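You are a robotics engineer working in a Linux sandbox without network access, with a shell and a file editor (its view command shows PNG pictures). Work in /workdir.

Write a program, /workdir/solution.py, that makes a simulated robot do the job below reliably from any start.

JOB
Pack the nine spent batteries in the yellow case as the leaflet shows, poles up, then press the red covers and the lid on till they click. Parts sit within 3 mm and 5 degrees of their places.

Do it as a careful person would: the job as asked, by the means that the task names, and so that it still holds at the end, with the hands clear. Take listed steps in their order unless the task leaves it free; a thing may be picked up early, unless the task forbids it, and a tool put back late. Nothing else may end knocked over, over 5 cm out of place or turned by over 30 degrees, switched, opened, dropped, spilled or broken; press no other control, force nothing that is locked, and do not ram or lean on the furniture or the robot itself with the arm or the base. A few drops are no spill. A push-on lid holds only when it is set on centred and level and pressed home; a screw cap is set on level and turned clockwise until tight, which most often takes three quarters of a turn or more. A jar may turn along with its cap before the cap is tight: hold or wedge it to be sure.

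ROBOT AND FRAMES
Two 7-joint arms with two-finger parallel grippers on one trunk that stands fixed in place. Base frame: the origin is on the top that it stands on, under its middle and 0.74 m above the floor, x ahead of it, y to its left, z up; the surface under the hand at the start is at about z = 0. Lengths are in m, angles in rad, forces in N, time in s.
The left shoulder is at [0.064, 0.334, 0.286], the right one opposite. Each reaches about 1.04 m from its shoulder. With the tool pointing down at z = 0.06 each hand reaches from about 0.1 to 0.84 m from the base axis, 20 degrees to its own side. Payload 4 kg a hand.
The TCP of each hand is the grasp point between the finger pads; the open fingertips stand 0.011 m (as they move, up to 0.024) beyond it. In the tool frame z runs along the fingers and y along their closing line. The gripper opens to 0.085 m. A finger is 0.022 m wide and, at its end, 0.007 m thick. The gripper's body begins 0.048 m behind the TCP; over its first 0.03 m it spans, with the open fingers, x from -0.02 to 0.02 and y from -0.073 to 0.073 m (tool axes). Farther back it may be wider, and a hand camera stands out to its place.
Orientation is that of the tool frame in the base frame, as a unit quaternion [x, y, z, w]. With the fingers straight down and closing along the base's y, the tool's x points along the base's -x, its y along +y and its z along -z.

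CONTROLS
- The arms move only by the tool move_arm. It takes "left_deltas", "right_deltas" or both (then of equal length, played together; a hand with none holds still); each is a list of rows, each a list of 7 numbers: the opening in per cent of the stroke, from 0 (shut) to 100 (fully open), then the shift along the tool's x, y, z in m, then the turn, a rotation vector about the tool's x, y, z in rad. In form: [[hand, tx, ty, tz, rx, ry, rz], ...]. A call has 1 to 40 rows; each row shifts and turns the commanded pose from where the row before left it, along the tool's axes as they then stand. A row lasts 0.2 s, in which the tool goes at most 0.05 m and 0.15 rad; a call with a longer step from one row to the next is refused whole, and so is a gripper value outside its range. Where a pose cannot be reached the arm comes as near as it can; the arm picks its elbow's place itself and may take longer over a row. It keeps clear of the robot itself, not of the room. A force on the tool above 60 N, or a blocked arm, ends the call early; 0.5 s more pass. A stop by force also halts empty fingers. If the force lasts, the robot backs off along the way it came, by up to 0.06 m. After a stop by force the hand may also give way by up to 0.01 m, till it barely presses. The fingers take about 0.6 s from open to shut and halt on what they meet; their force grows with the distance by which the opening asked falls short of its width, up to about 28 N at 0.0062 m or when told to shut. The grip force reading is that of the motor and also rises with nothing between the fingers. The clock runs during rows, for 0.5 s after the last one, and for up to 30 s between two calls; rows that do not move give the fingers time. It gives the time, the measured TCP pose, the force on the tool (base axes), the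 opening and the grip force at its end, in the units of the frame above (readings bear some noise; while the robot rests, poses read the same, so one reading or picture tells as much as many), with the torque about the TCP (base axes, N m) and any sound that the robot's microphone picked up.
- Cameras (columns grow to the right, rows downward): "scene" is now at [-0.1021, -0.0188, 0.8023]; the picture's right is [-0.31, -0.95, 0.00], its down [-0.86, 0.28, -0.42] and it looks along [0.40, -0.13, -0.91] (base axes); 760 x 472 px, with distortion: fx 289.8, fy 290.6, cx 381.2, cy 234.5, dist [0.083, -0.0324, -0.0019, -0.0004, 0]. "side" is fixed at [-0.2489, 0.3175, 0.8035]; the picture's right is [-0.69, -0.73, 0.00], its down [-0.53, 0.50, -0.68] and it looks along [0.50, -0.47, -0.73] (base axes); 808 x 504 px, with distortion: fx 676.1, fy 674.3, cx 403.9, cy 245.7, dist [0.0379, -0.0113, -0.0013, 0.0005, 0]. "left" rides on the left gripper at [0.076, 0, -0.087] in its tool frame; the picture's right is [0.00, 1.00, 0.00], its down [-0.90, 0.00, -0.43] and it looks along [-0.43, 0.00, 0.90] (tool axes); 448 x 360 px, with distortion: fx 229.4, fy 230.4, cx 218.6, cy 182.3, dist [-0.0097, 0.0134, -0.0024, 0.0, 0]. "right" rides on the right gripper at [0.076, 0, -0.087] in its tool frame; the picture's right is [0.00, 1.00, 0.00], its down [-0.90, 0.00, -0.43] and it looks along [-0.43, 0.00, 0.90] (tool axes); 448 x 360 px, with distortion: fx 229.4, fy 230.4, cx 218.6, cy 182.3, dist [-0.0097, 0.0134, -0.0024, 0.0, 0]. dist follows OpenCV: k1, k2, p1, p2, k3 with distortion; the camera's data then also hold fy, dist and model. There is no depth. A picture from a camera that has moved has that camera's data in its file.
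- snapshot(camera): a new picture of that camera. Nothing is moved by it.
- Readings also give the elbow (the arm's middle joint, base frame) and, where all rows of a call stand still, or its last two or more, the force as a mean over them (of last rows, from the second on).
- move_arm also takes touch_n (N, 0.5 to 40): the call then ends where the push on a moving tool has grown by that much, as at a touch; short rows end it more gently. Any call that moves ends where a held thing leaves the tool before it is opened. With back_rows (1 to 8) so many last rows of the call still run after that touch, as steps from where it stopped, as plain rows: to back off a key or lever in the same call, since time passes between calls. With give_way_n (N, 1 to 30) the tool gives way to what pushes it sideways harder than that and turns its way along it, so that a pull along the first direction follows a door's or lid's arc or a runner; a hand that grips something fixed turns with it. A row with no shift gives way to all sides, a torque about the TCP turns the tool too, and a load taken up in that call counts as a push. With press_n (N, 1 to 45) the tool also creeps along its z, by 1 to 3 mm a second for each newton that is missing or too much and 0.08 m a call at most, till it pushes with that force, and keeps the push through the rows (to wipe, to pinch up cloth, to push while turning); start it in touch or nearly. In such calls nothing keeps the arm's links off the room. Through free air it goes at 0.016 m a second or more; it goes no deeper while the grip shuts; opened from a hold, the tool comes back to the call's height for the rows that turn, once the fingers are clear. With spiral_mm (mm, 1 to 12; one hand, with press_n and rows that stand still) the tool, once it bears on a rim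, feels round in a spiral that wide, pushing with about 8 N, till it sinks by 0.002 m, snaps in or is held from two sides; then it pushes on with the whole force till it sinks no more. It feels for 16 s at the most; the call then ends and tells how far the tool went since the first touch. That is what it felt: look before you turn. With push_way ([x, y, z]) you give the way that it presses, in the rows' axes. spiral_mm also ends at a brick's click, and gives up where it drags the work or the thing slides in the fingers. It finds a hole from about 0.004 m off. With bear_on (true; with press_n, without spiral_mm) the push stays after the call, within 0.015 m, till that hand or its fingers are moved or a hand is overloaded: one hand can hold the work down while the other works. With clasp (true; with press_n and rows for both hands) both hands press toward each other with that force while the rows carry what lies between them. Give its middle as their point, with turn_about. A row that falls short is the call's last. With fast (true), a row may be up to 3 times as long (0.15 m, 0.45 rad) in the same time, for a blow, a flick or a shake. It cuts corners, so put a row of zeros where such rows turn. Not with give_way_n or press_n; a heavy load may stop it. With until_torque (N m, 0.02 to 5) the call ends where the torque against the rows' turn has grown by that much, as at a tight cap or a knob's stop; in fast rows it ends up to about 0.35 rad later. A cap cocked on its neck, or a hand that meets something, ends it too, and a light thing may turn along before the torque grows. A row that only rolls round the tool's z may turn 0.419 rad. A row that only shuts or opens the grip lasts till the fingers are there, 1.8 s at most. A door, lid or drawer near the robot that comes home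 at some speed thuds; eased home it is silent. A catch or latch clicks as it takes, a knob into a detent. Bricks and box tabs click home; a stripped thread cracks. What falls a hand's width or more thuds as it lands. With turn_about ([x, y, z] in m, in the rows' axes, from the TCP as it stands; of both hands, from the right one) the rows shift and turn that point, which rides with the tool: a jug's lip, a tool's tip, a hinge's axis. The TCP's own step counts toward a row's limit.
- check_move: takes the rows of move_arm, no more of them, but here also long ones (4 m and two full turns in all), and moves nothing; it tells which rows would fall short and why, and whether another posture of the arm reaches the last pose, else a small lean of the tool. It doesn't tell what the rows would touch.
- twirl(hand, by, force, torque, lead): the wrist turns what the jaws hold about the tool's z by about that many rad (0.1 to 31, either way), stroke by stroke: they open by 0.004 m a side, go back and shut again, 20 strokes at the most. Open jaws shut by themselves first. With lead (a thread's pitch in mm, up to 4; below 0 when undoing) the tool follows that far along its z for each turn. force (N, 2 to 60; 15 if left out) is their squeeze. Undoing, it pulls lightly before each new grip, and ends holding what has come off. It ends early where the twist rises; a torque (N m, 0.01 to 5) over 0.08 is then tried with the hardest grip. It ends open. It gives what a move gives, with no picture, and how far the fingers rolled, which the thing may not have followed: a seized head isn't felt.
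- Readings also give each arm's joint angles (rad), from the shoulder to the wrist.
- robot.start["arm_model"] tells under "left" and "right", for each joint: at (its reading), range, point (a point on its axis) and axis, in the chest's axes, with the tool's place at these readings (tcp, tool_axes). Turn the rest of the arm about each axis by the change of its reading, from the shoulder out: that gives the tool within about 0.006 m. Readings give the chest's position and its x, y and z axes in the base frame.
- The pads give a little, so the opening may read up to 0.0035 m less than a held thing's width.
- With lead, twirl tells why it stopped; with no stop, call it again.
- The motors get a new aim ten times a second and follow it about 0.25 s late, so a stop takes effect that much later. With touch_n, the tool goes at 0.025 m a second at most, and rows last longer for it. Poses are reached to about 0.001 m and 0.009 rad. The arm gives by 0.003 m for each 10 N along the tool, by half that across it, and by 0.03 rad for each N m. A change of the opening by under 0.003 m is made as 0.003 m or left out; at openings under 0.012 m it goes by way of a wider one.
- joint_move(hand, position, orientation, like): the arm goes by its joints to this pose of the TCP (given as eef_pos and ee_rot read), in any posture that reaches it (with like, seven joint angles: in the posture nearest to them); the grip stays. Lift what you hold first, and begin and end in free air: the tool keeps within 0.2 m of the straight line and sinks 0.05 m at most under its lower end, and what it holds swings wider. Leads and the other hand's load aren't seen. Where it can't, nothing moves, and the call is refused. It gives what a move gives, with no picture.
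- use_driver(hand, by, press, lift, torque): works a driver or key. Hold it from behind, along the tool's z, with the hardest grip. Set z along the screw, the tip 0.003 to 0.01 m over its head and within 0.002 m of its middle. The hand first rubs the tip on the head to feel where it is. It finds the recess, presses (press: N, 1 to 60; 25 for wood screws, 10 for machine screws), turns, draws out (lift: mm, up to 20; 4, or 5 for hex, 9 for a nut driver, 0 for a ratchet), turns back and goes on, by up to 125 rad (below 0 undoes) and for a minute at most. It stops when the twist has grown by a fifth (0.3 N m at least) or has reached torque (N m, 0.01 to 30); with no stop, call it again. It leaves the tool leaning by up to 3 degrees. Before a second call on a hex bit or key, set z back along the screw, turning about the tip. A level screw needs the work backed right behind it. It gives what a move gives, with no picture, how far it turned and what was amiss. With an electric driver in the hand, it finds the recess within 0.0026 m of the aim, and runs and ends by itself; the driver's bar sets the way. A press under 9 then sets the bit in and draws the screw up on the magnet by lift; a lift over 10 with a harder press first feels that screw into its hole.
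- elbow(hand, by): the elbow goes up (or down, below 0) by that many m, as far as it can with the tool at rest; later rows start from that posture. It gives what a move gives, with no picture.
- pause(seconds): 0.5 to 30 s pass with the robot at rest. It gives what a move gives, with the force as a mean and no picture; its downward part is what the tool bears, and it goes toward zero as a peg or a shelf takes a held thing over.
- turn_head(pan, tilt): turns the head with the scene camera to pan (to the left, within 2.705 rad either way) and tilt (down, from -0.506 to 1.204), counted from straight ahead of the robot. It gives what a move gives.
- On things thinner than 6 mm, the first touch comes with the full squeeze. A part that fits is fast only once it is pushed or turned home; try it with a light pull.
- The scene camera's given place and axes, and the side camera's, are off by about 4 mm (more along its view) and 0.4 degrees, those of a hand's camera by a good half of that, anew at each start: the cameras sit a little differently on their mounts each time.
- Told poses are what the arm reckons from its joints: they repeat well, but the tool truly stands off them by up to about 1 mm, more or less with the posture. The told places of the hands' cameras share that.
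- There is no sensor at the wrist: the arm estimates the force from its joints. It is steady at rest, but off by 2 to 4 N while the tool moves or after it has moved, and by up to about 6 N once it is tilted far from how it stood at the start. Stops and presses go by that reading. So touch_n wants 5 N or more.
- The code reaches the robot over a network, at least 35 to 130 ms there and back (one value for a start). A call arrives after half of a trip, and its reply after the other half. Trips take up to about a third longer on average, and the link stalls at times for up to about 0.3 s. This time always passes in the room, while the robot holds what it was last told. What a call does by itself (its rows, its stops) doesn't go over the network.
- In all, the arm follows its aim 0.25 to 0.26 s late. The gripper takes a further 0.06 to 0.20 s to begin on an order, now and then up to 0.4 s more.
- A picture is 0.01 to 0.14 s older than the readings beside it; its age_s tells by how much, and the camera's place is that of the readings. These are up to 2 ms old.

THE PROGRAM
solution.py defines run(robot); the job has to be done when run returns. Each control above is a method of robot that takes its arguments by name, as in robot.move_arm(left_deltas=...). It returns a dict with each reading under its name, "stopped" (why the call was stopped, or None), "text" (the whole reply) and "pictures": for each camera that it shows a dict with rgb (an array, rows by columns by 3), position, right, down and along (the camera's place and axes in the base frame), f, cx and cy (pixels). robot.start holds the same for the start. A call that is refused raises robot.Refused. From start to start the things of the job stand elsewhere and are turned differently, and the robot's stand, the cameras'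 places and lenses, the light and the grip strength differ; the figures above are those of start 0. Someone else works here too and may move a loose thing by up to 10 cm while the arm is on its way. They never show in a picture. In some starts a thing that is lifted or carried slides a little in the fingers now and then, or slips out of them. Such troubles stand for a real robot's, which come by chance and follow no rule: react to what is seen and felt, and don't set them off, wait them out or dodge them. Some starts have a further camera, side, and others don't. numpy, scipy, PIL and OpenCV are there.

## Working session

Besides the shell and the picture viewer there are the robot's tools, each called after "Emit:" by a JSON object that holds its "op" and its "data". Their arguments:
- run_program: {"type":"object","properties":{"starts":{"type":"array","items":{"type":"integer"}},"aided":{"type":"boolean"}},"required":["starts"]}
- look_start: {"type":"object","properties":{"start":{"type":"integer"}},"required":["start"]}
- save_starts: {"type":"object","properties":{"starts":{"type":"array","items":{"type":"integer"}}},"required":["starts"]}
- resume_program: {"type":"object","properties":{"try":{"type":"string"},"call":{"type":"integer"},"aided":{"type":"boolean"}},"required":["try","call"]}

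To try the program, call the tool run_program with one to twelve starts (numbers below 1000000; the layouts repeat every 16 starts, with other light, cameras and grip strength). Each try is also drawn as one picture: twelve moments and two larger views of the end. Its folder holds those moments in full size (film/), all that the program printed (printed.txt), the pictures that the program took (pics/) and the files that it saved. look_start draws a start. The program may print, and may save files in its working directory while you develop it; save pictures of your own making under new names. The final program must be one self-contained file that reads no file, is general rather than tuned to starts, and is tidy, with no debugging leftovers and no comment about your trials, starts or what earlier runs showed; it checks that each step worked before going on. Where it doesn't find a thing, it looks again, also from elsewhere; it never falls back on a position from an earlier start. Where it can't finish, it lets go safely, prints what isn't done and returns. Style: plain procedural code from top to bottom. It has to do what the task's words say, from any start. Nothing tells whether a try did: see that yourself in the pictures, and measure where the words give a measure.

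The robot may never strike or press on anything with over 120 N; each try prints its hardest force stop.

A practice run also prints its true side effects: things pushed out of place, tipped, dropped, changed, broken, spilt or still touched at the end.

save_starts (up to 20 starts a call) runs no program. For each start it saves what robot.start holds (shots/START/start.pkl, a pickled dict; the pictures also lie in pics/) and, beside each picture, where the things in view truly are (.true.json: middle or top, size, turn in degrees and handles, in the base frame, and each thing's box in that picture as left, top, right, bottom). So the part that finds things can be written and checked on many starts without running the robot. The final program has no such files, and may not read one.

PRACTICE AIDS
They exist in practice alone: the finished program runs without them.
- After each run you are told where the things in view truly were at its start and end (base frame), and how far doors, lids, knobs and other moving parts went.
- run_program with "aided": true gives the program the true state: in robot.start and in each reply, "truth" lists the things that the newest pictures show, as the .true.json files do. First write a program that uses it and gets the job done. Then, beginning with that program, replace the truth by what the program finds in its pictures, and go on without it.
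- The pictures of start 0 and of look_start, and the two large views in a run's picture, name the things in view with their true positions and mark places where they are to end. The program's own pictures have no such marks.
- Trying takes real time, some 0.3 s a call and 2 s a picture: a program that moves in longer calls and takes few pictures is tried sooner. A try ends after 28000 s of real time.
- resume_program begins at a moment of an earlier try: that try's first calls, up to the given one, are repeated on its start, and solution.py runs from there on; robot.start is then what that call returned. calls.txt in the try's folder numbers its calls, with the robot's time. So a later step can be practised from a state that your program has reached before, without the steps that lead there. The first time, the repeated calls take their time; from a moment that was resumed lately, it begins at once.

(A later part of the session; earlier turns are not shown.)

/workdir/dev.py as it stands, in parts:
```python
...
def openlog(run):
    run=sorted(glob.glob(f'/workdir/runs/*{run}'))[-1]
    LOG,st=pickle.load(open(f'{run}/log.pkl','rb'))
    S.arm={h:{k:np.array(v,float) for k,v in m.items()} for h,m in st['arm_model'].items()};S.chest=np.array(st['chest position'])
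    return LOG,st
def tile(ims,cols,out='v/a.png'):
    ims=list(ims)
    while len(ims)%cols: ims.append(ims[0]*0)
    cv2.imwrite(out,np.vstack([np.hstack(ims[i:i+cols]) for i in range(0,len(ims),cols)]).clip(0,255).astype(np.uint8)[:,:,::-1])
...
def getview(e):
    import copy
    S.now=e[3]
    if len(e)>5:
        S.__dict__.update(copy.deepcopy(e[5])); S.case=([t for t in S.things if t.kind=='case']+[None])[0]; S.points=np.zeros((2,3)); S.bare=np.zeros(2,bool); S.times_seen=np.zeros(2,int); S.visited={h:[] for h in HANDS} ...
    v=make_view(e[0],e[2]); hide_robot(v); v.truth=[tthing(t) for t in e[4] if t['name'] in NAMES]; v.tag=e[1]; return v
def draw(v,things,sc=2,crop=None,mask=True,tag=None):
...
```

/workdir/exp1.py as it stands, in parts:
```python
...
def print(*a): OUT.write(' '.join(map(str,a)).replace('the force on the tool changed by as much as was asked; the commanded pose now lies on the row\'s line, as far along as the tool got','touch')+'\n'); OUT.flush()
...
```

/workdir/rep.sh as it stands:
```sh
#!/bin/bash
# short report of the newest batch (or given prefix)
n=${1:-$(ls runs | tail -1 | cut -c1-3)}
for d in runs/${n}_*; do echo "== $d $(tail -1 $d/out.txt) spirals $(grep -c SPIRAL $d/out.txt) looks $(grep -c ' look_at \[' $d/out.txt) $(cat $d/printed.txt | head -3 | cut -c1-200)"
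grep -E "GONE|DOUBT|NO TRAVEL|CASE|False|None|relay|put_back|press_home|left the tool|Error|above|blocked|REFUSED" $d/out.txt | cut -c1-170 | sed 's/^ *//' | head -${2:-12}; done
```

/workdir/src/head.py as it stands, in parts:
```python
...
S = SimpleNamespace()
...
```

Emit:
{"op": "run_program", "data": {"starts": [0,3,4,5,6,7,9,10,12,13], "aided": true}}

```text
start 0: the program ran to its end; ended at 658 s after 407 calls; force stops 0; side effects: none; picture: runs/014_start0/film.png
truly, at the start (base frame, m): battery case middle [0.234, -0.097, 0.017], turned -86.0 degrees; large round battery middle [0.11, 0.103, 0.031], turned -165.0 degrees; large round battery middle [0.218, 0.164, 0.031], turned -66.0 degrees; large round battery middle [0.324, 0.18, 0.031], turned -179.0 degrees; medium round battery middle [0.395, 0.075, 0.025], turned -170.0 degrees; medium round battery middle [0.439, 0.169, 0.025], turned 140.0 degrees; block battery middle [0.119, -0.191, 0.024], turned -102.0 degrees; block battery middle [0.34, -0.417, 0.024], turned 126.0 degrees; block battery middle [0.214, -0.335, 0.024], turned -127.0 degrees; block battery middle [0.351, -0.35, 0.024], turned 132.0 degrees; pole cover middle [0.39, -0.257, 0.007], turned 70.0 degrees; pole cover middle [0.05, -0.241, 0.007], turned 112.0 degrees; pole cover middle [0.327, -0.258, 0.007], turned -14.0 degrees; pole cover middle [0.284, -0.311, 0.007], turned 80.0 degrees; battery case lid middle [0.389, -0.095, 0.043], turned -94.0 degrees; battery leaflet middle [0.577, -0.105, 0.133], turned -90.0 degrees
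truly, at the end (base frame, m): battery case middle [0.234, -0.097, 0.017], turned -86.0 degrees; large round battery middle [0.255, -0.007, 0.039], turned -176.0 degrees; large round battery middle [0.258, -0.054, 0.039], turned -108.0 degrees; large round battery middle [0.261, -0.101, 0.039], turned -139.0 degrees; medium round battery middle [0.267, -0.185, 0.033], turned 129.0 degrees; medium round battery middle [0.265, -0.145, 0.033], turned 55.0 degrees; block battery middle [0.197, -0.071, 0.032], turned -86.0 degrees; block battery middle [0.206, -0.183, 0.032], turned 94.0 degrees; block battery middle [0.201, -0.128, 0.032], turned -86.0 degrees; block battery middle [0.193, -0.015, 0.032], turned -86.0 degrees; pole cover middle [0.39, -0.257, 0.007], turned 70.0 degrees; pole cover middle [0.201, -0.128, 0.053], turned 94.0 degrees; pole cover middle [0.197, -0.071, 0.053], turned -86.0 degrees; pole cover middle [0.193, -0.015, 0.053], turned 94.0 degrees; battery case lid middle [0.389, -0.095, 0.043], turned -94.0 degrees
Not done: no cover can be found. Still to be put in: 1 cover, 1 lid

start 3: the program ran to its end; ended at 740 s after 437 calls; force stops 0; side effects: none; picture: runs/014_start3/film.png
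truly, at the start (base frame, m): battery case middle [0.238, -0.105, 0.017], turned -90.0 degrees; large round battery middle [0.112, 0.17, 0.031], turned -11.0 degrees; large round battery middle [0.206, 0.129, 0.031], turned 153.0 degrees; large round battery middle [0.27, 0.096, 0.031], turned 125.0 degrees; medium round battery middle [0.104, -0.097, 0.025], turned 116.0 degrees; medium round battery middle [0.394, 0.121, 0.025], turned 121.0 degrees; block battery middle [0.404, -0.33, 0.024], turned -106.0 degrees; block battery middle [0.331, -0.335, 0.024], turned 74.0 degrees; block battery middle [0.228, -0.401, 0.024], turned 77.0 degrees; block battery middle [0.24, -0.348, 0.024], turned -91.0 degrees; pole cover middle [0.134, -0.17, 0.007], turned 169.0 degrees; pole cover middle [0.156, -0.383, 0.007], turned -75.0 degrees; pole cover middle [0.447, -0.383, 0.007], turned -65.0 degrees; pole cover middle [0.351, -0.394, 0.007], turned 78.0 degrees; battery case lid middle [0.38, -0.072, 0.043], turned -87.0 degrees; battery leaflet middle [0.569, -0.094, 0.133], turned -90.0 degrees
truly, at the end (base frame, m): battery case middle [0.238, -0.106, 0.017], turned -90.0 degrees; large round battery middle [0.265, -0.112, 0.039], turned -36.0 degrees; large round battery middle [0.265, -0.065, 0.039], turned 108.0 degrees; large round battery middle [0.266, -0.018, 0.039], turned 109.0 degrees; medium round battery middle [0.265, -0.196, 0.033], turned 113.0 degrees; medium round battery middle [0.265, -0.156, 0.033], turned 61.0 degrees; block battery middle [0.204, -0.022, 0.032], turned -90.0 degrees; block battery middle [0.205, -0.077, 0.032], turned 90.0 degrees; block battery middle [0.204, -0.19, 0.032], turned 90.0 degrees; block battery middle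 [0.204, -0.134, 0.032], turned -91.0 degrees; pole cover middle [0.204, -0.022, 0.053], turned -90.0 degrees; pole cover middle [0.204, -0.19, 0.053], turned -90.0 degrees; pole cover middle [0.205, -0.077, 0.053], turned -90.0 degrees; pole cover middle [0.204, -0.134, 0.053], turned 89.0 degrees; battery case lid middle [0.238, -0.106, 0.059], turned -90.0 degrees

start 4: the program ran to its end; ended at 615 s after 363 calls; force stops 0; side effects: none; picture: runs/014_start4/film.png
truly, at the start (base frame, m): battery case middle [0.236, -0.08, 0.017], turned -91.0 degrees; large round battery middle [0.123, 0.209, 0.031], turned 18.0 degrees; large round battery middle [0.402, 0.144, 0.031], turned -51.0 degrees; large round battery middle [0.299, 0.111, 0.031], turned -79.0 degrees; medium round battery middle [0.106, 0.051, 0.025], turned 161.0 degrees; medium round battery middle [0.084, -0.021, 0.025], turned 27.0 degrees; block battery middle [0.282, -0.248, 0.024], turned -66.0 degrees; block battery middle [0.205, -0.312, 0.024], turned 13.0 degrees; block battery middle [0.276, -0.386, 0.024], turned 17.0 degrees; block battery middle [0.374, -0.257, 0.024], turned -62.0 degrees; pole cover middle [0.135, -0.196, 0.007], turned -153.0 degrees; pole cover middle [0.443, -0.345, 0.007], turned 123.0 degrees; pole cover middle [0.35, -0.314, 0.007], turned -105.0 degrees; pole cover middle [0.548, -0.369, 0.007], turned -3.0 degrees; battery case lid middle [0.4, -0.095, 0.043], turned -88.0 degrees; battery leaflet middle [0.577, -0.105, 0.133], turned -90.0 degrees
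truly, at the end (base frame, m): battery case middle [0.236, -0.08, 0.017], turned -91.0 degrees; large round battery middle [0.263, -0.087, 0.039], turned 2.0 degrees; large round battery middle [0.264, -0.04, 0.039], turned -97.0 degrees; large round battery middle [0.265, 0.007, 0.039], turned -96.0 degrees; medium round battery middle [0.262, -0.13, 0.033], turned 174.0 degrees; medium round battery middle [0.261, -0.171, 0.033], turned 101.0 degrees; block battery middle [0.203, -0.051, 0.032], turned -91.0 degrees; block battery middle [0.201, -0.107, 0.032], turned 88.0 degrees; block battery middle [0.2, -0.164, 0.032], turned -91.0 degrees; block battery middle [0.204, 0.005, 0.032], turned -92.0 degrees; pole cover middle [0.201, -0.107, 0.053], turned -92.0 degrees; pole cover middle [0.204, 0.005, 0.053], turned -92.0 degrees; pole cover middle [0.203, -0.051, 0.053], turned -91.0 degrees; pole cover middle [0.548, -0.369, 0.007], turned -3.0 degrees; battery case lid middle [0.4, -0.095, 0.043], turned -88.0 degrees
Not done: no cover can be found. Still to be put in: 1 cover, 1 lid

start 5: the program ran to its end; ended at 641 s after 378 calls; force stops 0; side effects: none; picture: runs/014_start5/film.png
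truly, at the start (base frame, m): battery case middle [0.241, -0.1, 0.017], turned -88.0 degrees; large round battery middle [0.081, -0.116, 0.031], turned 138.0 degrees; large round battery middle [0.149, 0.077, 0.031], turned 141.0 degrees; large round battery middle [0.364, 0.091, 0.031], turned -112.0 degrees; medium round battery middle [0.371, 0.189, 0.025], turned -66.0 degrees; medium round battery middle [0.306, 0.168, 0.025], turned -67.0 degrees; block battery middle [0.197, -0.279, 0.024], turned 27.0 degrees; block battery middle [0.266, -0.341, 0.024], turned -26.0 degrees; block battery middle [0.149, -0.335, 0.024], turned 47.0 degrees; block battery middle [0.247, -0.254, 0.024], turned -17.0 degrees; pole cover middle [0.21, 0.055, 0.007], turned -97.0 degrees; pole cover middle [0.336, -0.321, 0.007], turned -157.0 degrees; pole cover middle [0.123, -0.176, 0.007], turned 24.0 degrees; pole cover middle [0.499, -0.368, 0.007], turned -61.0 degrees; battery case lid middle [0.386, -0.108, 0.043], turned -89.0 degrees; battery leaflet middle [0.577, -0.105, 0.133], turned -90.0 degrees
truly, at the end (base frame, m): battery case middle [0.241, -0.1, 0.017], turned -88.0 degrees; large round battery middle [0.268, -0.105, 0.039], turned 170.0 degrees; large round battery middle [0.267, -0.057, 0.039], turned 113.0 degrees; large round battery middle [0.265, -0.01, 0.039], turned -126.0 degrees; medium round battery middle [0.272, -0.189, 0.033], turned -140.0 degrees; medium round battery middle [0.27, -0.149, 0.033], turned -65.0 degrees; block battery middle [0.208, -0.129, 0.032], turned 92.0 degrees; block battery middle [0.206, -0.073, 0.032], turned -88.0 degrees; block battery middle [0.211, -0.185, 0.032], turned 92.0 degrees; block battery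 middle [0.205, -0.017, 0.032], turned -88.0 degrees; pole cover middle [0.205, -0.017, 0.053], turned -88.0 degrees; pole cover middle [0.208, -0.129, 0.053], turned -88.0 degrees; pole cover middle [0.206, -0.073, 0.053], turned 92.0 degrees; pole cover middle [0.211, -0.185, 0.053], turned -88.0 degrees; battery case lid middle [0.241, -0.1, 0.059], turned -88.0 degrees

start 6: the program ran to its end; ended at 631 s after 390 calls; force stops 0; side effects: none; picture: runs/014_start6/film.png
truly, at the start (base frame, m): battery case middle [0.242, -0.1, 0.017], turned -90.0 degrees; large round battery middle [0.05, -0.112, 0.031], turned -172.0 degrees; large round battery middle [0.478, 0.153, 0.031], turned 100.0 degrees; large round battery middle [0.392, 0.098, 0.031], turned 145.0 degrees; medium round battery middle [0.285, 0.131, 0.025], turned -2.0 degrees; medium round battery middle [0.059, 0.066, 0.025], turned -72.0 degrees; block battery middle [0.253, -0.262, 0.024], turned 14.0 degrees; block battery middle [0.303, -0.299, 0.024], turned 100.0 degrees; block battery middle [0.431, -0.421, 0.024], turned -84.0 degrees; block battery middle [0.147, -0.076, 0.024], turned 73.0 degrees; pole cover middle [0.225, -0.325, 0.007], turned 74.0 degrees; pole cover middle [-0.012, -0.237, 0.007], turned -15.0 degrees; pole cover middle [0.36, -0.289, 0.007], turned -135.0 degrees; pole cover middle [0.284, -0.416, 0.007], turned -27.0 degrees; battery case lid middle [0.396, -0.066, 0.043], turned -93.0 degrees; battery leaflet middle [0.577, -0.105, 0.133], turned -90.0 degrees
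truly, at the end (base frame, m): battery case middle [0.241, -0.1, 0.017], turned -90.0 degrees; large round battery middle [0.268, -0.013, 0.039], turned -112.0 degrees; large round battery middle [0.268, -0.106, 0.039], turned 40.0 degrees; large round battery middle [0.268, -0.06, 0.039], turned 100.0 degrees; medium round battery middle [0.268, -0.15, 0.033], turned -2.0 degrees; medium round battery middle [0.268, -0.191, 0.033], turned -71.0 degrees; block battery middle [0.207, -0.016, 0.032], turned 90.0 degrees; block battery middle [0.207, -0.072, 0.032], turned 90.0 degrees; block battery middle [0.208, -0.185, 0.032], turned -90.0 degrees; block battery middle [0.208, -0.129, 0.032], turned 90.0 degrees; pole cover middle [0.207, -0.072, 0.053], turned 90.0 degrees; pole cover middle [0.208, -0.129, 0.053], turned 90.0 degrees; pole cover middle [0.207, -0.016, 0.053], turned -90.0 degrees; pole cover middle [0.208, -0.185, 0.053], turned -90.0 degrees; battery case lid middle [0.241, -0.1, 0.059], turned -90.0 degrees

start 7: the program ran to its end; ended at 718 s after 409 calls; force stops 0; side effects: none; picture: runs/014_start7/film.png
truly, at the start (base frame, m): battery case middle [0.235, -0.085, 0.017], turned -93.0 degrees; large round battery middle [0.387, 0.101, 0.031], turned -135.0 degrees; large round battery middle [0.098, 0.049, 0.031], turned 121.0 degrees; large round battery middle [0.109, -0.106, 0.031], turned 109.0 degrees; medium round battery middle [0.43, 0.202, 0.025], turned 108.0 degrees; medium round battery middle [0.251, 0.155, 0.025], turned -119.0 degrees; block battery middle [0.268, -0.326, 0.024], turned 4.0 degrees; block battery middle [0.382, -0.35, 0.024], turned -123.0 degrees; block battery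 middle [0.131, -0.235, 0.024], turned -166.0 degrees; block battery middle [0.485, -0.348, 0.024], turned -125.0 degrees; pole cover middle [0.382, -0.401, 0.007], turned -165.0 degrees; pole cover middle [0.151, -0.381, 0.007], turned -18.0 degrees; pole cover middle [0.197, -0.327, 0.007], turned 67.0 degrees; pole cover middle [0.248, -0.269, 0.007], turned 135.0 degrees; battery case lid middle [0.387, -0.151, 0.043], turned -89.0 degrees; battery leaflet middle [0.577, -0.105, 0.133], turned -90.0 degrees
truly, at the end (base frame, m): battery case middle [0.234, -0.085, 0.017], turned -94.0 degrees; large round battery middle [0.264, -0.046, 0.039], turned -139.0 degrees; large round battery middle [0.261, -0.093, 0.039], turned 162.0 degrees; large round battery middle [0.267, 0.001, 0.039], turned 120.0 degrees; medium round battery middle [0.255, -0.177, 0.033], turned 104.0 degrees; medium round battery middle [0.258, -0.136, 0.033], turned -153.0 degrees; block battery middle [0.203, -0.055, 0.032], turned 86.0 degrees; block battery middle [0.206, 0.001, 0.032], turned -94.0 degrees; block battery middle [0.195, -0.167, 0.032], turned -94.0 degrees; block battery middle [0.199, -0.11, 0.032], turned -94.0 degrees; pole cover middle [0.199, -0.11, 0.053], turned 86.0 degrees; pole cover middle [0.195, -0.167, 0.053], turned -94.0 degrees; pole cover middle [0.203, -0.055, 0.053], turned 86.0 degrees; pole cover middle [0.206, 0.001, 0.053], turned 86.0 degrees; battery case lid middle [0.234, -0.085, 0.059], turned -94.0 degrees

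start 9: the program ran to its end; ended at 599 s after 363 calls; force stops 0; side effects: none; picture: runs/014_start9/film.png
truly, at the start (base frame, m): battery case middle [0.301, -0.104, 0.017], turned -89.0 degrees; large round battery middle [0.325, 0.106, 0.031], turned 118.0 degrees; large round battery middle [0.218, -0.278, 0.031], turned 62.0 degrees; large round battery middle [0.12, 0.011, 0.031], turned 80.0 degrees; medium round battery middle [0.188, -0.188, 0.025], turned -152.0 degrees; medium round battery middle [0.439, 0.115, 0.025], turned 150.0 degrees; block battery middle [0.358, -0.283, 0.024], turned 5.0 degrees; block battery middle [0.458, -0.405, 0.024], turned -165.0 degrees; block battery middle [0.256, -0.359, 0.024], turned -49.0 degrees; block battery middle [0.364, -0.362, 0.024], turned 45.0 degrees; pole cover middle [0.535, -0.377, 0.007], turned -33.0 degrees; pole cover middle [0.15, -0.341, 0.007], turned -58.0 degrees; pole cover middle [0.204, -0.396, 0.007], turned 91.0 degrees; pole cover middle [0.471, -0.293, 0.007], turned 22.0 degrees; battery case lid middle [0.443, -0.105, 0.043], turned -90.0 degrees; battery leaflet middle [0.627, -0.105, 0.133], turned -90.0 degrees
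truly, at the end (base frame, m): battery case middle [0.301, -0.104, 0.017], turned -89.0 degrees; large round battery middle [0.327, -0.11, 0.039], turned 119.0 degrees; large round battery middle [0.327, -0.015, 0.039], turned 78.0 degrees; large round battery middle [0.327, -0.063, 0.039], turned 141.0 degrees; medium round battery middle [0.328, -0.194, 0.033], turned -137.0 degrees; medium round battery middle [0.328, -0.153, 0.033], turned 106.0 degrees; block battery middle [0.266, -0.02, 0.032], turned 90.0 degrees; block battery middle [0.267, -0.132, 0.032], turned 91.0 degrees; block battery middle [0.268, -0.188, 0.032], turned -89.0 degrees; block battery middle [0.266, -0.076, 0.032], turned 91.0 degrees; pole cover middle [0.266, -0.076, 0.053], turned 91.0 degrees; pole cover middle [0.267, -0.132, 0.053], turned -89.0 degrees; pole cover middle [0.268, -0.188, 0.053], turned 91.0 degrees; pole cover middle [0.266, -0.02, 0.053], turned 90.0 degrees; battery case lid middle [0.301, -0.104, 0.059], turned -89.0 degrees

start 10: the program ran to its end; ended at 656 s after 389 calls; force stops 0; side effects: none; picture: runs/014_start10/film.png
truly, at the start (base frame, m): battery case middle [0.289, -0.164, 0.017], turned -93.0 degrees; large round battery middle [0.373, 0.097, 0.031], turned 164.0 degrees; large round battery middle [0.166, 0.037, 0.031], turned 50.0 degrees; large round battery middle [0.364, 0.016, 0.031], turned 34.0 degrees; medium round battery middle [0.186, -0.09, 0.025], turned -30.0 degrees; medium round battery middle [0.213, 0.156, 0.025], turned -40.0 degrees; block battery middle [0.147, -0.151, 0.024], turned 59.0 degrees; block battery middle [0.237, -0.368, 0.024], turned -8.0 degrees; block battery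 middle [0.316, -0.342, 0.024], turned 147.0 degrees; block battery middle [0.194, -0.48, 0.024], turned 85.0 degrees; pole cover middle [0.171, -0.377, 0.007], turned 144.0 degrees; pole cover middle [0.111, -0.21, 0.007], turned 46.0 degrees; pole cover middle [0.381, -0.345, 0.007], turned -21.0 degrees; pole cover middle [0.391, -0.456, 0.007], turned -137.0 degrees; battery case lid middle [0.443, -0.176, 0.043], turned -87.0 degrees; battery leaflet middle [0.625, -0.16, 0.133], turned -90.0 degrees
truly, at the end (base frame, m): battery case middle [0.289, -0.164, 0.017], turned -93.0 degrees; large round battery middle [0.316, -0.171, 0.039], turned 101.0 degrees; large round battery middle [0.318, -0.124, 0.039], turned -12.0 degrees; large round battery middle [0.32, -0.077, 0.039], turned 16.0 degrees; medium round battery middle [0.314, -0.215, 0.033], turned -34.0 degrees; medium round battery middle [0.312, -0.254, 0.033], turned -58.0 degrees; block battery middle [0.257, -0.134, 0.032], turned 87.0 degrees; block battery middle [0.254, -0.19, 0.032], turned -93.0 degrees; block battery middle [0.26, -0.078, 0.032], turned -93.0 degrees; block battery middle [0.251, -0.246, 0.032], turned 87.0 degrees; pole cover middle [0.251, -0.246, 0.053], turned 87.0 degrees; pole cover middle [0.257, -0.134, 0.053], turned 87.0 degrees; pole cover middle [0.26, -0.078, 0.053], turned 87.0 degrees; pole cover middle [0.254, -0.19, 0.053], turned -93.0 degrees; battery case lid middle [0.289, -0.164, 0.059], turned -93.0 degrees

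start 12: the program ran to its end; ended at 421 s after 223 calls; force stops 0; side effects: none; picture: runs/014_start12/film.png
truly, at the start (base frame, m): battery case middle [0.25, -0.283, 0.017], turned -91.0 degrees; large round battery middle [0.44, -0.023, 0.031], turned -95.0 degrees; large round battery middle [0.355, -0.064, 0.031], turned 59.0 degrees; large round battery middle [0.125, -0.178, 0.031], turned 137.0 degrees; medium round battery middle [0.264, -0.087, 0.025], turned -24.0 degrees; medium round battery middle [0.383, -0.123, 0.025], turned -126.0 degrees; block battery middle [0.23, -0.563, 0.024], turned -57.0 degrees; block battery middle [0.218, -0.516, 0.024], turned -88.0 degrees; block battery middle [0.444, -0.49, 0.024], turned 12.0 degrees; block battery middle [0.36, -0.611, 0.024], turned -120.0 degrees; pole cover middle [0.079, -0.505, 0.007], turned 128.0 degrees; pole cover middle [0.141, -0.28, 0.007], turned 169.0 degrees; pole cover middle [0.262, -0.468, 0.007], turned 164.0 degrees; pole cover middle [0.384, -0.538, 0.007], turned -42.0 degrees; battery case lid middle [0.392, -0.295, 0.043], turned -88.0 degrees; drag weight middle [0.368, 0.04, 0.006], turned -90.0 degrees
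truly, at the end (base frame, m): battery case middle [0.25, -0.283, 0.017], turned -91.0 degrees; large round battery middle [0.277, -0.242, 0.039], turned -96.0 degrees; large round battery middle [0.279, -0.195, 0.039], turned 57.0 degrees; large round battery middle [0.276, -0.29, 0.039], turned -180.0 degrees; medium round battery middle [0.274, -0.373, 0.033], turned -25.0 degrees; medium round battery middle [0.275, -0.333, 0.033], turned -173.0 degrees; block battery middle [0.24, -0.52, 0.013], turned 173.0 degrees; block battery middle [0.201, -0.515, 0.024], turned -151.0 degrees; block battery middle [0.217, -0.198, 0.032], turned 88.0 degrees; block battery middle [0.216, -0.254, 0.032], turned -92.0 degrees; pole cover middle [0.079, -0.505, 0.007], turned 128.0 degrees; pole cover middle [0.141, -0.28, 0.007], turned 169.0 degrees; pole cover middle [0.262, -0.468, 0.007], turned 164.0 degrees; pole cover middle [0.384, -0.538, 0.007], turned -42.0 degrees; battery case lid middle [0.392, -0.295, 0.043], turned -88.0 degrees
Not done: a block cannot be put in its place. Still to be put in: 2 block, 4 cover, 1 lid

start 13: the program ran to its end; ended at 750 s after 432 calls; force stops 0; side effects: none; picture: runs/014_start13/film.png
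truly, at the start (base frame, m): battery case middle [0.273, -0.149, 0.017], turned -89.0 degrees; large round battery middle [0.39, 0.076, 0.031], turned -165.0 degrees; large round battery middle [0.319, 0.069, 0.031], turned -116.0 degrees; large round battery middle [0.466, 0.072, 0.031], turned 126.0 degrees; medium round battery middle [0.173, -0.159, 0.025], turned -140.0 degrees; medium round battery middle [0.201, 0.076, 0.025], turned -128.0 degrees; block battery middle [0.459, -0.384, 0.024], turned 60.0 degrees; block battery middle [0.47, -0.338, 0.024], turned -11.0 degrees; block battery middle [0.344, -0.41, 0.024], turned 92.0 degrees; block battery middle [0.176, -0.26, 0.024], turned -61.0 degrees; pole cover middle [0.134, -0.096, 0.007], turned 143.0 degrees; pole cover middle [0.169, -0.452, 0.007], turned -83.0 degrees; pole cover middle [0.338, -0.361, 0.007], turned -118.0 degrees; pole cover middle [0.134, -0.368, 0.007], turned 123.0 degrees; battery case lid middle [0.433, -0.112, 0.043], turned -83.0 degrees; battery leaflet middle [0.622, -0.136, 0.133], turned -89.0 degrees
truly, at the end (base frame, m): battery case middle [0.271, -0.153, 0.017], turned -89.0 degrees; large round battery middle [0.297, -0.065, 0.039], turned 166.0 degrees; large round battery middle [0.298, -0.158, 0.039], turned -146.0 degrees; large round battery middle [0.298, -0.111, 0.039], turned 93.0 degrees; medium round battery middle [0.299, -0.243, 0.033], turned -110.0 degrees; medium round battery middle [0.298, -0.203, 0.033], turned -142.0 degrees; block battery middle [0.236, -0.069, 0.032], turned 90.0 degrees; block battery middle [0.237, -0.125, 0.032], turned 90.0 degrees; block battery middle [0.237, -0.182, 0.032], turned 91.0 degrees; block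 battery middle [0.238, -0.237, 0.032], turned -89.0 degrees; pole cover middle [0.236, -0.069, 0.053], turned 90.0 degrees; pole cover middle [0.237, -0.182, 0.053], turned 91.0 degrees; pole cover middle [0.237, -0.125, 0.053], turned -90.0 degrees; pole cover middle [0.133, -0.365, 0.007], turned 116.0 degrees; battery case lid middle [0.433, -0.112, 0.043], turned -83.0 degrees
Not done: no cover can be found. Still to be put in: 1 cover, 1 lid
```

```bash
cd /workdir; ./rep.sh
```

```text
== runs/014_start0 END calls 407 time 658.0 cpu 21 spirals 3 looks 18 Not done: no cover can be found. Still to be put in: 1 cover, 1 lid
look_at -> None
look_at -> None
CASE True [ 0.248 -2.16   0.   ]
# 138 move_arm  r [324.3 177.1 149.2] F [-0.6, -1.4, 1.0] w 0.0 stopped in row 5 (right hand): the held thing left the tool; the commanded pose is now the measured o
take -> None
# 172 move_arm  r [393.2  73.6 140.8] F [-0.1, -2.4, 1.0] w 0.0 stopped in row 4 (right hand): the held thing left the tool; the commanded pose is now the measured o
take -> None
CASE True [1.419 2.795 0.   ]
CASE True [-0.42  -2.563  0.   ]
CASE True [0.417 2.271 0.   ]
CASE True [ 1.834 -1.232  0.   ]
relay cover[  48. -243.    6.]up1 # 345 cpu 19
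== runs/014_start10 END calls 389 time 655.5 cpu 19 spirals 0 looks 10 
pic72 GONE cover[ 381. -346.    6.]up1 err[-74.5  29.6   0.5] tilt0 yaw16
close_in -> False
take -> None
press_home cover[260. -79.  53.]up1 # 291 cpu 17
press_home cover[ 251. -247.   53.]up1 # 362 cpu 19
CASE False [0. 0. 0.]
CASE False [0. 0. 0.]
== runs/014_start12 END calls 223 time 421.2 cpu 62 spirals 1 looks 5 Not done: a block cannot be put in its place. Still to be put in: 2 block, 4 cover, 1 lid
pic43 DOUBT medium cell[264. -88.  25.]up1 err[-0.1  0.9  0. ] tilt0
take -> None
take -> None
CASE True [ 1.928 -1.661  0.   ]
pic58 DOUBT cover[  76. -503.    6.]up1 err[ 2.3 -2.9  0.5] tilt0 yaw-7
# 214 move_arm  r [ 272.4 -536.6  150.9] F [-0.2, -1.3, 0.3] w 0.0 stopped in row 5 (right hand): the held thing left the tool; the commanded pose is now the measure
take -> None
pic59 GONE block[ 219. -516.   24.]up1 err[-18.7   0.5   0. ] tilt0 yaw-64
close_in -> False
take -> None
take -> None
take -> None
== runs/014_start13 END calls 432 time 750.3 cpu 20 spirals 3 looks 15 Not done: no cover can be found. Still to be put in: 1 cover, 1 lid
pic28 GONE large cell[466.  72.  30.]up1 err[-48.  -39.    0.5] tilt0
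close_in -> False
take -> None
CASE True [-0.49  -4.731  0.   ]
relay cover[ 132. -369.    6.]up1 # 313 cpu 16
take -> None
relay cover[ 167. -453.    6.]up1 # 313 cpu 16
take -> None
relay cover[ 133. -368.    6.]up1 # 328 cpu 17
take -> None
relay cover[ 166. -452.    6.]up1 # 341 cpu 17
relay cover[ 133. -367.    6.]up1 # 381 cpu 18
== runs/014_start3 END calls 437 time 740.4 cpu 21 spirals 3 looks 13 
# 115 move_arm  r [113.8 172.  149.4] F [2.1, 0.1, -0.6] w 0.0 stopped in row 5 (right hand): the held thing left the tool; the commanded pose is now the measured on
take -> None
# 195 move_arm  r [ 405.5 -328.4  136.4] F [1.1, -0.1, -0.7] w 0.0 stopped in row 4 (right hand): the held thing left the tool; the commanded pose is now the measure
take -> None
CASE False [0. 0. 0.]
CASE False [0. 0. 0.]
CASE False [0. 0. 0.]
CASE False [0. 0. 0.]
put_back left # 296 cpu 18
insert -> False
CASE True [-2.446 -0.087  0.   ]
CASE False [0. 0. 0.]
== runs/014_start4 END calls 363 time 614.9 cpu 53 spirals 2 looks 16 Not done: no cover can be found. Still to be put in: 1 cover, 1 lid
pic69 DOUBT cover[ 135. -196.    6.]up1 err[-0.6 -0.2  0.5] tilt0 yaw0
relay cover[ 549. -371.    6.]up1 # 343 cpu 19
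take -> None
relay cover[ 549. -371.    6.]up1 # 343 cpu 24
take -> None
relay cover[ 549. -371.    6.]up1 # 343 cpu 30
take -> None
relay cover[ 549. -371.    6.]up1 # 343 cpu 36
take -> None
relay cover[ 549. -371.    6.]up1 # 343 cpu 42
take -> None
relay cover[ 549. -371.    6.]up1 # 343 cpu 47
== runs/014_start5 END calls 378 time 640.7 cpu 17 spirals 3 looks 2 
pic55 DOUBT cover[ 123. -176.    6.]up1 err[-0.1 -0.3  0.5] tilt0 yaw5
relay block[ 147. -335.   24.]up1 # 209 cpu 12
relay cover[ 500. -369.    6.]up1 # 312 cpu 15
CASE False [0. 0. 0.]
CASE False [0. 0. 0.]
== runs/014_start6 END calls 390 time 630.9 cpu 20 spirals 1 looks 17 
look_at -> None
look_at -> None
pic41 DOUBT large cell[478. 152.  30.]up1 err[-0.2  0.4  0.5] tilt0
close_in -> False
take -> None
CASE True [-1.906  0.902  0.   ]
CASE False [0. 0. 0.]
CASE False [0. 0. 0.]
== runs/014_start7 END calls 409 time 718.4 cpu 25 spirals 3 looks 12 
close_in -> False
take -> None
relay cover[ 150. -383.    6.]up1 # 344 cpu 18
REFUSED joint_move it found no way there; nothing moved
CASE True [-1.946  1.088  0.   ]
CASE False [0. 0. 0.]
== runs/014_start9 END calls 363 time 599.4 cpu 15 spirals 2 looks 3 
CASE True [0.04  2.283 0.   ]
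CASE True [-0.06  -2.501  0.   ]
pic70 GONE cover[ 533. -378.    6.]up1 err[-34.   35.5   0.5] tilt0 yaw19
close_in -> False
take -> None
pic71 GONE cover[ 508. -353.    6.]up1 err[-9.3 12.2  0.5] tilt0 yaw10
close_in -> False
take -> None
press_home cover[ 266. -133.   53.]up1 # 314 cpu 14
CASE False [0. 0. 0.]
CASE False [0. 0. 0.]
```

```bash
cd /workdir; f(){ sed 's/^ *//' | cut -c1-150; }; grep -n "cover" runs/014_start0/out.txt | grep -v "^.*pack\|parts_to\|sink\|insert" | f | head -24; echo; tail -32 runs/014_start0/out.txt | f | grep -v "^look_at \[" ; echo; tail -48 runs/014_start12/out.txt | f | head -34; echo; tail -62 runs/014_start13/out.txt | f | grep -v "^look_at \["
```

```text
6:   pic15 NEW cover[ 328. -260.    6.]up1 m0.57 d0.29 err[-1.4  1.4  0.5] tilt0 yaw1
7:   pic15 NEW cover[ 284. -314.    6.]up1 m0.62 d0.33 err[-0.7  2.7  0.5] tilt0 yaw0
13:   pic15 NEW cover[  50. -242.    6.]up1 m0.59 d0.40 err[-0.9  1.   0.5] tilt0 yaw0
16:   pic15 SHIFT cover[  47. -244.    6.]up1 [-3.253 -1.96   0.   ] err[2.3 3.  0.5] tilt0 yaw-2
19:    pic16 SHIFT cover[ 281. -313.    6.]up1 [-3.217  1.567  0.   ] err[2.5 1.2 0.5] tilt0 yaw1
96:    pic61 SHIFT cover[ 285. -312.    6.]up1 [ 3.399 -0.444  0.   ] err[-1.1  0.8  0.5] tilt0 yaw-1
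97:    pic61 NEW cover[ 391. -258.    6.]up-1 m0.69 d0.28 err[-1.2  0.3  0.5] tilt0 yaw-1
105:     pic63 SHIFT cover[ 325. -258.    6.]up1 [-3.132  0.208  0.   ] err[ 2.  -0.3  0.5] tilt0 yaw0
106:     pic64 SHIFT cover[ 281. -312.    6.]up1 [-3.118  0.006  0.   ] err[2.3 0.6 0.5] tilt0 yaw-1
125:     pic73 SHIFT cover[ 284. -311.    6.]up1 [3.764 0.589 0.   ] err[-0.7 -0.1  0.5] tilt0 yaw-1
140: take cover[ 283. -311.    6.]up1 [96] # 301 cpu 19
141:  close_in cover[ 283. -311.    6.]up1 plan(left lean 0 cost 2.0) # 304 cpu 19
142:     pic83 SHIFT cover[ 328. -258.    6.]up1 [3.568 0.079 0.   ] err[-1.2 -0.4  0.5] tilt0 yaw-0
152: take cover[ 328. -259.    6.]up1 [96] # 323 cpu 19
153:  close_in cover[ 328. -259.    6.]up1 plan(left lean 0 cost 1.5) # 325 cpu 19
163: relay cover[  48. -243.    6.]up1 # 345 cpu 19
164:  take cover[  48. -243.    6.]up1 [48] # 345 cpu 19
165:   close_in cover[  48. -243.    6.]up1 plan(left lean 52 cost 7.8) # 348 cpu 20
169: take cover[202.  80.   6.]up1 [173] # 364 cpu 20
170:  close_in cover[202.  80.   6.]up1 plan(left lean 0 cost 1.8) # 367 cpu 20
180: relay cover[ 391. -257.    6.]up-1 # 387 cpu 20
181:  take cover[ 391. -257.    6.]up-1 [0] # 387 cpu 20
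184: relay cover[ 391. -257.    6.]up-1 # 387 cpu 20
185:  take cover[ 391. -257.    6.]up-1 [0] # 387 cpu 20

relay cover[ 391. -257.    6.]up-1 # 387 cpu 20
take cover[ 391. -257.    6.]up-1 [0] # 387 cpu 20
take -> None
parts_to_take cover # 387 cpu 20
relay cover[ 391. -257.    6.]up-1 # 387 cpu 20
take cover[ 391. -257.    6.]up-1 [0] # 387 cpu 20
take -> None
parts_to_take cover # 387 cpu 20
relay cover[ 391. -257.    6.]up-1 # 387 cpu 20
take cover[ 391. -257.    6.]up-1 [0] # 387 cpu 20
take -> None
parts_to_take cover # 387 cpu 20
relay cover[ 391. -257.    6.]up-1 # 387 cpu 20
take cover[ 391. -257.    6.]up-1 [0] # 387 cpu 20
take -> None
parts_to_take cover # 387 cpu 20
relay cover[ 391. -257.    6.]up-1 # 387 cpu 20
take cover[ 391. -257.    6.]up-1 [0] # 387 cpu 20
take -> None
parts_to_take cover # 387 cpu 20
relay cover[ 391. -257.    6.]up-1 # 387 cpu 20
take cover[ 391. -257.    6.]up-1 [0] # 387 cpu 20
take -> None
parts_to_take cover # 387 cpu 20
overview # 387 cpu 20
search [1] # 395 cpu 21
overview # 395 cpu 21
search [1] # 401 cpu 21
overview # 401 cpu 21
search [1] # 407 cpu 21
finish # 407 cpu 21
END calls 407 time 658.0 cpu 21

close_in -> False
take -> None
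parts_to_take block # 221 cpu 34
take block[-194.  -85.   24.]up1 [150] # 221 cpu 34
take -> None
parts_to_take block # 221 cpu 41
take block[-194.  -85.   24.]up1 [150] # 221 cpu 41
take -> None
parts_to_take block # 221 cpu 48
take block[-194.  -85.   24.]up1 [150] # 221 cpu 48
take -> None
parts_to_take block # 221 cpu 55
take block[-194.  -85.   24.]up1 [150] # 221 cpu 55
take -> None
parts_to_take block # 221 cpu 61
relay block[ 234. -520.   24.]up-1 # 221 cpu 62
take block[ 234. -520.   24.]up-1 [0] # 221 cpu 62
take -> None
parts_to_take block # 221 cpu 62
relay block[ 201. -515.   24.]up1 # 221 cpu 62
take block[ 201. -515.   24.]up1 [0] # 221 cpu 62
take -> None
parts_to_take block # 221 cpu 62
relay block[ 234. -520.   24.]up-1 # 221 cpu 62
take block[ 234. -520.   24.]up-1 [0] # 221 cpu 62
take -> None
parts_to_take block # 221 cpu 62
relay block[ 201. -515.   24.]up1 # 221 cpu 62
take block[ 201. -515.   24.]up1 [0] # 221 cpu 62
take -> None
parts_to_take block # 221 cpu 62
relay block[ 234. -520.   24.]up-1 # 221 cpu 62
take block[ 234. -520.   24.]up-1 [0] # 221 cpu 62
take -> None

close_in cover[ 337. -361.    6.]up1 plan(right lean 0 cost 2.9) # 295 cpu 16
insert plan(right lean 0 cost 2.9) 1 # 303 cpu 16
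pic82 held err[-0.9 -0.4 -0.1] tilt0 yaw0 case err[-0.5  0.2  0.5] tilt0 yaw1
sink right cover [ 0.237 -0.125  0.073]  # 306 cpu 16
# 308 move_arm  r [ 237.6 -124.9   74.2] F [-3.5, -1.5, -0.3] w 0.022 stopped in row 5 (right hand): touch 
# 309 move_arm  r [ 237.4 -125.1   73.1] F [-2.9, -1.7, -1.2] w 0.022 stopped in row 5 (right hand): touch snap
pack cover 2 # 313 cpu 16
parts_to_take cover # 313 cpu 16
relay cover[ 132. -369.    6.]up1 # 313 cpu 16
take cover[ 132. -369.    6.]up1 [0] # 313 cpu 16
take -> None
parts_to_take cover # 313 cpu 16
relay cover[ 167. -453.    6.]up1 # 313 cpu 16
take cover[ 167. -453.    6.]up1 [72] # 313 cpu 16
close_in cover[ 167. -453.    6.]up1 plan(right lean 45 cost 5.8) # 316 cpu 16
take -> None
parts_to_take cover # 325 cpu 17
relay cover[ 133. -368.    6.]up1 # 328 cpu 17
take cover[ 133. -368.    6.]up1 [64] # 328 cpu 17
close_in cover[ 133. -368.    6.]up1 plan(right lean 45 cost 7.6) # 329 cpu 17
take -> None
parts_to_take cover # 338 cpu 17
relay cover[ 166. -452.    6.]up1 # 341 cpu 17
take cover[ 166. -452.    6.]up1 [64] # 341 cpu 17
close_in cover[ 166. -452.    6.]up1 plan(right lean 45 cost 5.7) # 342 cpu 17
set_down right  ns # 350 cpu 18
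# 354 move_arm  r [ 354.5 -389.    27.8] F [-2.6, -2.9, 0.5] w 0.0308 stopped in row 6 (right hand): touch 
pic95 SHIFT cover[ 348. -403.    6.]up1 [-2.677 -5.284  0.   ] err[ 0.4 -0.2  0.5] tilt0 yaw-0
parts_to_take cover # 358 cpu 18
take cover[ 348. -403.    6.]up1 [183] # 358 cpu 18
close_in cover[ 348. -403.    6.]up1 plan(right lean 0 cost 2.9) # 361 cpu 18
insert plan(right lean 0 cost 2.9) 2 # 369 cpu 18
pic99 held err[-0.6  1.3 -0.3] tilt1 yaw-0 case err[-0.4 -0.3  0.5] tilt0 yaw1
sink right cover [ 0.237 -0.181  0.074]  # 372 cpu 18
# 374 move_arm  r [ 237.8 -180.5   78.7] F [-2.2, -1.0, -1.9] w 0.022 stopped in row 4 (right hand): touch 
# 375 move_arm SPIRAL r [ 235.6 -182.9   75. ] F [1.6, -0.1, -0.8] w 0.022 stopped in row 2 (right hand): it sank and bears again, or is held from two
# 376 move_arm  r [ 236.1 -183.1   74.5] F [-0.4, -1.5, -0.2] w 0.022 stopped in row 3 (right hand): touch 
# 377 move_arm  r [ 236.6 -182.8   73.6] F [-0.4, -1.5, -0.1] w 0.022 stopped in row 4 (right hand): touch snap
pack cover 3 # 381 cpu 18
parts_to_take cover # 381 cpu 18
relay cover[ 133. -367.    6.]up1 # 381 cpu 18
take cover[ 133. -367.    6.]up1 [64] # 381 cpu 18
close_in cover[ 133. -367.    6.]up1 plan(right lean 45 cost 7.6) # 384 cpu 19
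take -> None
parts_to_take cover # 393 cpu 19
relay cover[ 133. -368.    6.]up1 # 396 cpu 19
take cover[ 133. -368.    6.]up1 [64] # 396 cpu 19
close_in cover[ 133. -368.    6.]up1 plan(right lean 45 cost 7.6) # 397 cpu 19
take -> None
parts_to_take cover # 406 cpu 19
overview # 406 cpu 19
search [1] # 414 cpu 19
overview # 418 cpu 19
search [1] # 426 cpu 20
overview # 426 cpu 20
search [1] # 432 cpu 20
finish # 432 cpu 20
END calls 432 time 750.3 cpu 20
```

```bash
cd /workdir; python3 - <<'E'
exec(open('dev.py').read())
ims=[]
LOG,st=openlog('014_start13')
idx=[i for i,e in enumerate(LOG) if 'relay' in e[1] and 'close_in' in e[1]]
print(idx)
for i in idx[:6]: v=getview(LOG[i]); ims.append(draw(v,S.things,1,tag=str(i)))
LOG,st=openlog('014_start12')
print(len(LOG))
for i in(len(LOG)-2,len(LOG)-1): v=getview(LOG[i]); ims.append(draw(v,S.things,1,tag=str(i)))
tile(ims,4)
E
grep -A12 "left the tool" runs/014_start12/out.txt | cut -c1-150; sed -n 1,22p runs/014_start0/out.txt | cut -c1-140
```

```text
[84, 85, 86, 88, 89, 90, 92, 93, 94, 101, 102, 103, 105, 106, 107]
60
     # 214 move_arm  r [ 272.4 -536.6  150.9] F [-0.2, -1.3, 0.3] w 0.0 stopped in row 5 (right hand): the held thing left the tool; the commanded pos
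 take -> None
 parts_to_take block # 216 cpu 33
 take block[ 219. -516.   24.]up1 [27] # 216 cpu 33
  close_in block[ 219. -516.   24.]up1 plan(right lean 24 cost 4.9) # 218 cpu 33
     pic59 NEW block[ 201. -515.   24.]up1 m0.34 d0.24 err[-0.8 -0.5  0. ] tilt0 yaw5
     pic59 NEW block[ 234. -520.   24.]up-1 m0.48 d0.24 err[  6.   -0.9 -11. ] tilt90 yaw2
     pic59 GONE block[ 219. -516.   24.]up1 err[-18.7   0.5   0. ] tilt0 yaw-64
  close_in -> False
 take -> None
 parts_to_take block # 221 cpu 34
 take block[-194.  -85.   24.]up1 [150] # 221 cpu 34
 take -> None
study_room # 2 cpu 0
 overview # 10 cpu 1
 calibrate [8] # 47 cpu 2
 calibrate -> 0.691683202636085
   pic15 NEW large cell[111. 102.  30.]up1 m0.42 d0.38 err[-1.3  0.8  0.5] tilt0
   pic15 NEW cover[ 328. -260.    6.]up1 m0.57 d0.29 err[-1.4  1.4  0.5] tilt0 yaw1
   pic15 NEW cover[ 284. -314.    6.]up1 m0.62 d0.33 err[-0.7  2.7  0.5] tilt0 yaw0
   pic15 NEW block[ 119. -193.   24.]up1 m0.40 d0.34 err[-0.5  1.7  0. ] tilt0 yaw-1
   pic15 NEW block[ 214. -338.   24.]up1 m0.53 d0.36 err[-0.8  2.8  0. ] tilt0 yaw-2
   pic15 NEW large cell[324. 181.  30.]up1 m0.55 d0.46 err[-0.2 -1.3  0.5] tilt0
   pic15 NEW medium cell[396.  76.  25.]up1 m0.60 d0.36 err[-1.5 -1.8  0. ] tilt0
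   pic15 NEW lid[388. -95.  42.]up1 m0.67 d0.28 err[ 0.6 -0.6  0.5] tilt0 yaw-1
   pic15 NEW cover[  50. -242.    6.]up1 m0.59 d0.40 err[-0.9  1.   0.5] tilt0 yaw0
   pic15 NEW block[ 351. -351.   24.]up1 m0.40 d0.45 err[-0.9  0.9  0. ] tilt0 yaw3
   pic15 NEW large cell[216. 162.  30.]up1 m0.49 d0.43 err[1.  1.8 0.5] tilt0
   pic15 SHIFT cover[  47. -244.    6.]up1 [-3.253 -1.96   0.   ] err[2.3 3.  0.5] tilt0 yaw-2
search  # 47 cpu 4
 look_at [ 0.381 -0.251  0.02 ] # 47 cpu 4
    pic16 SHIFT cover[ 281. -313.    6.]up1 [-3.217  1.567  0.   ] err[2.5 1.2 0.5] tilt0 yaw1
 look_at [ 0.103 -0.265  0.02 ] # 50 cpu 4
 look_at [ 0.021 -0.086  0.02 ] # 53 cpu 5
 look_at [0.215 0.137 0.02 ] # 56 cpu 5
```

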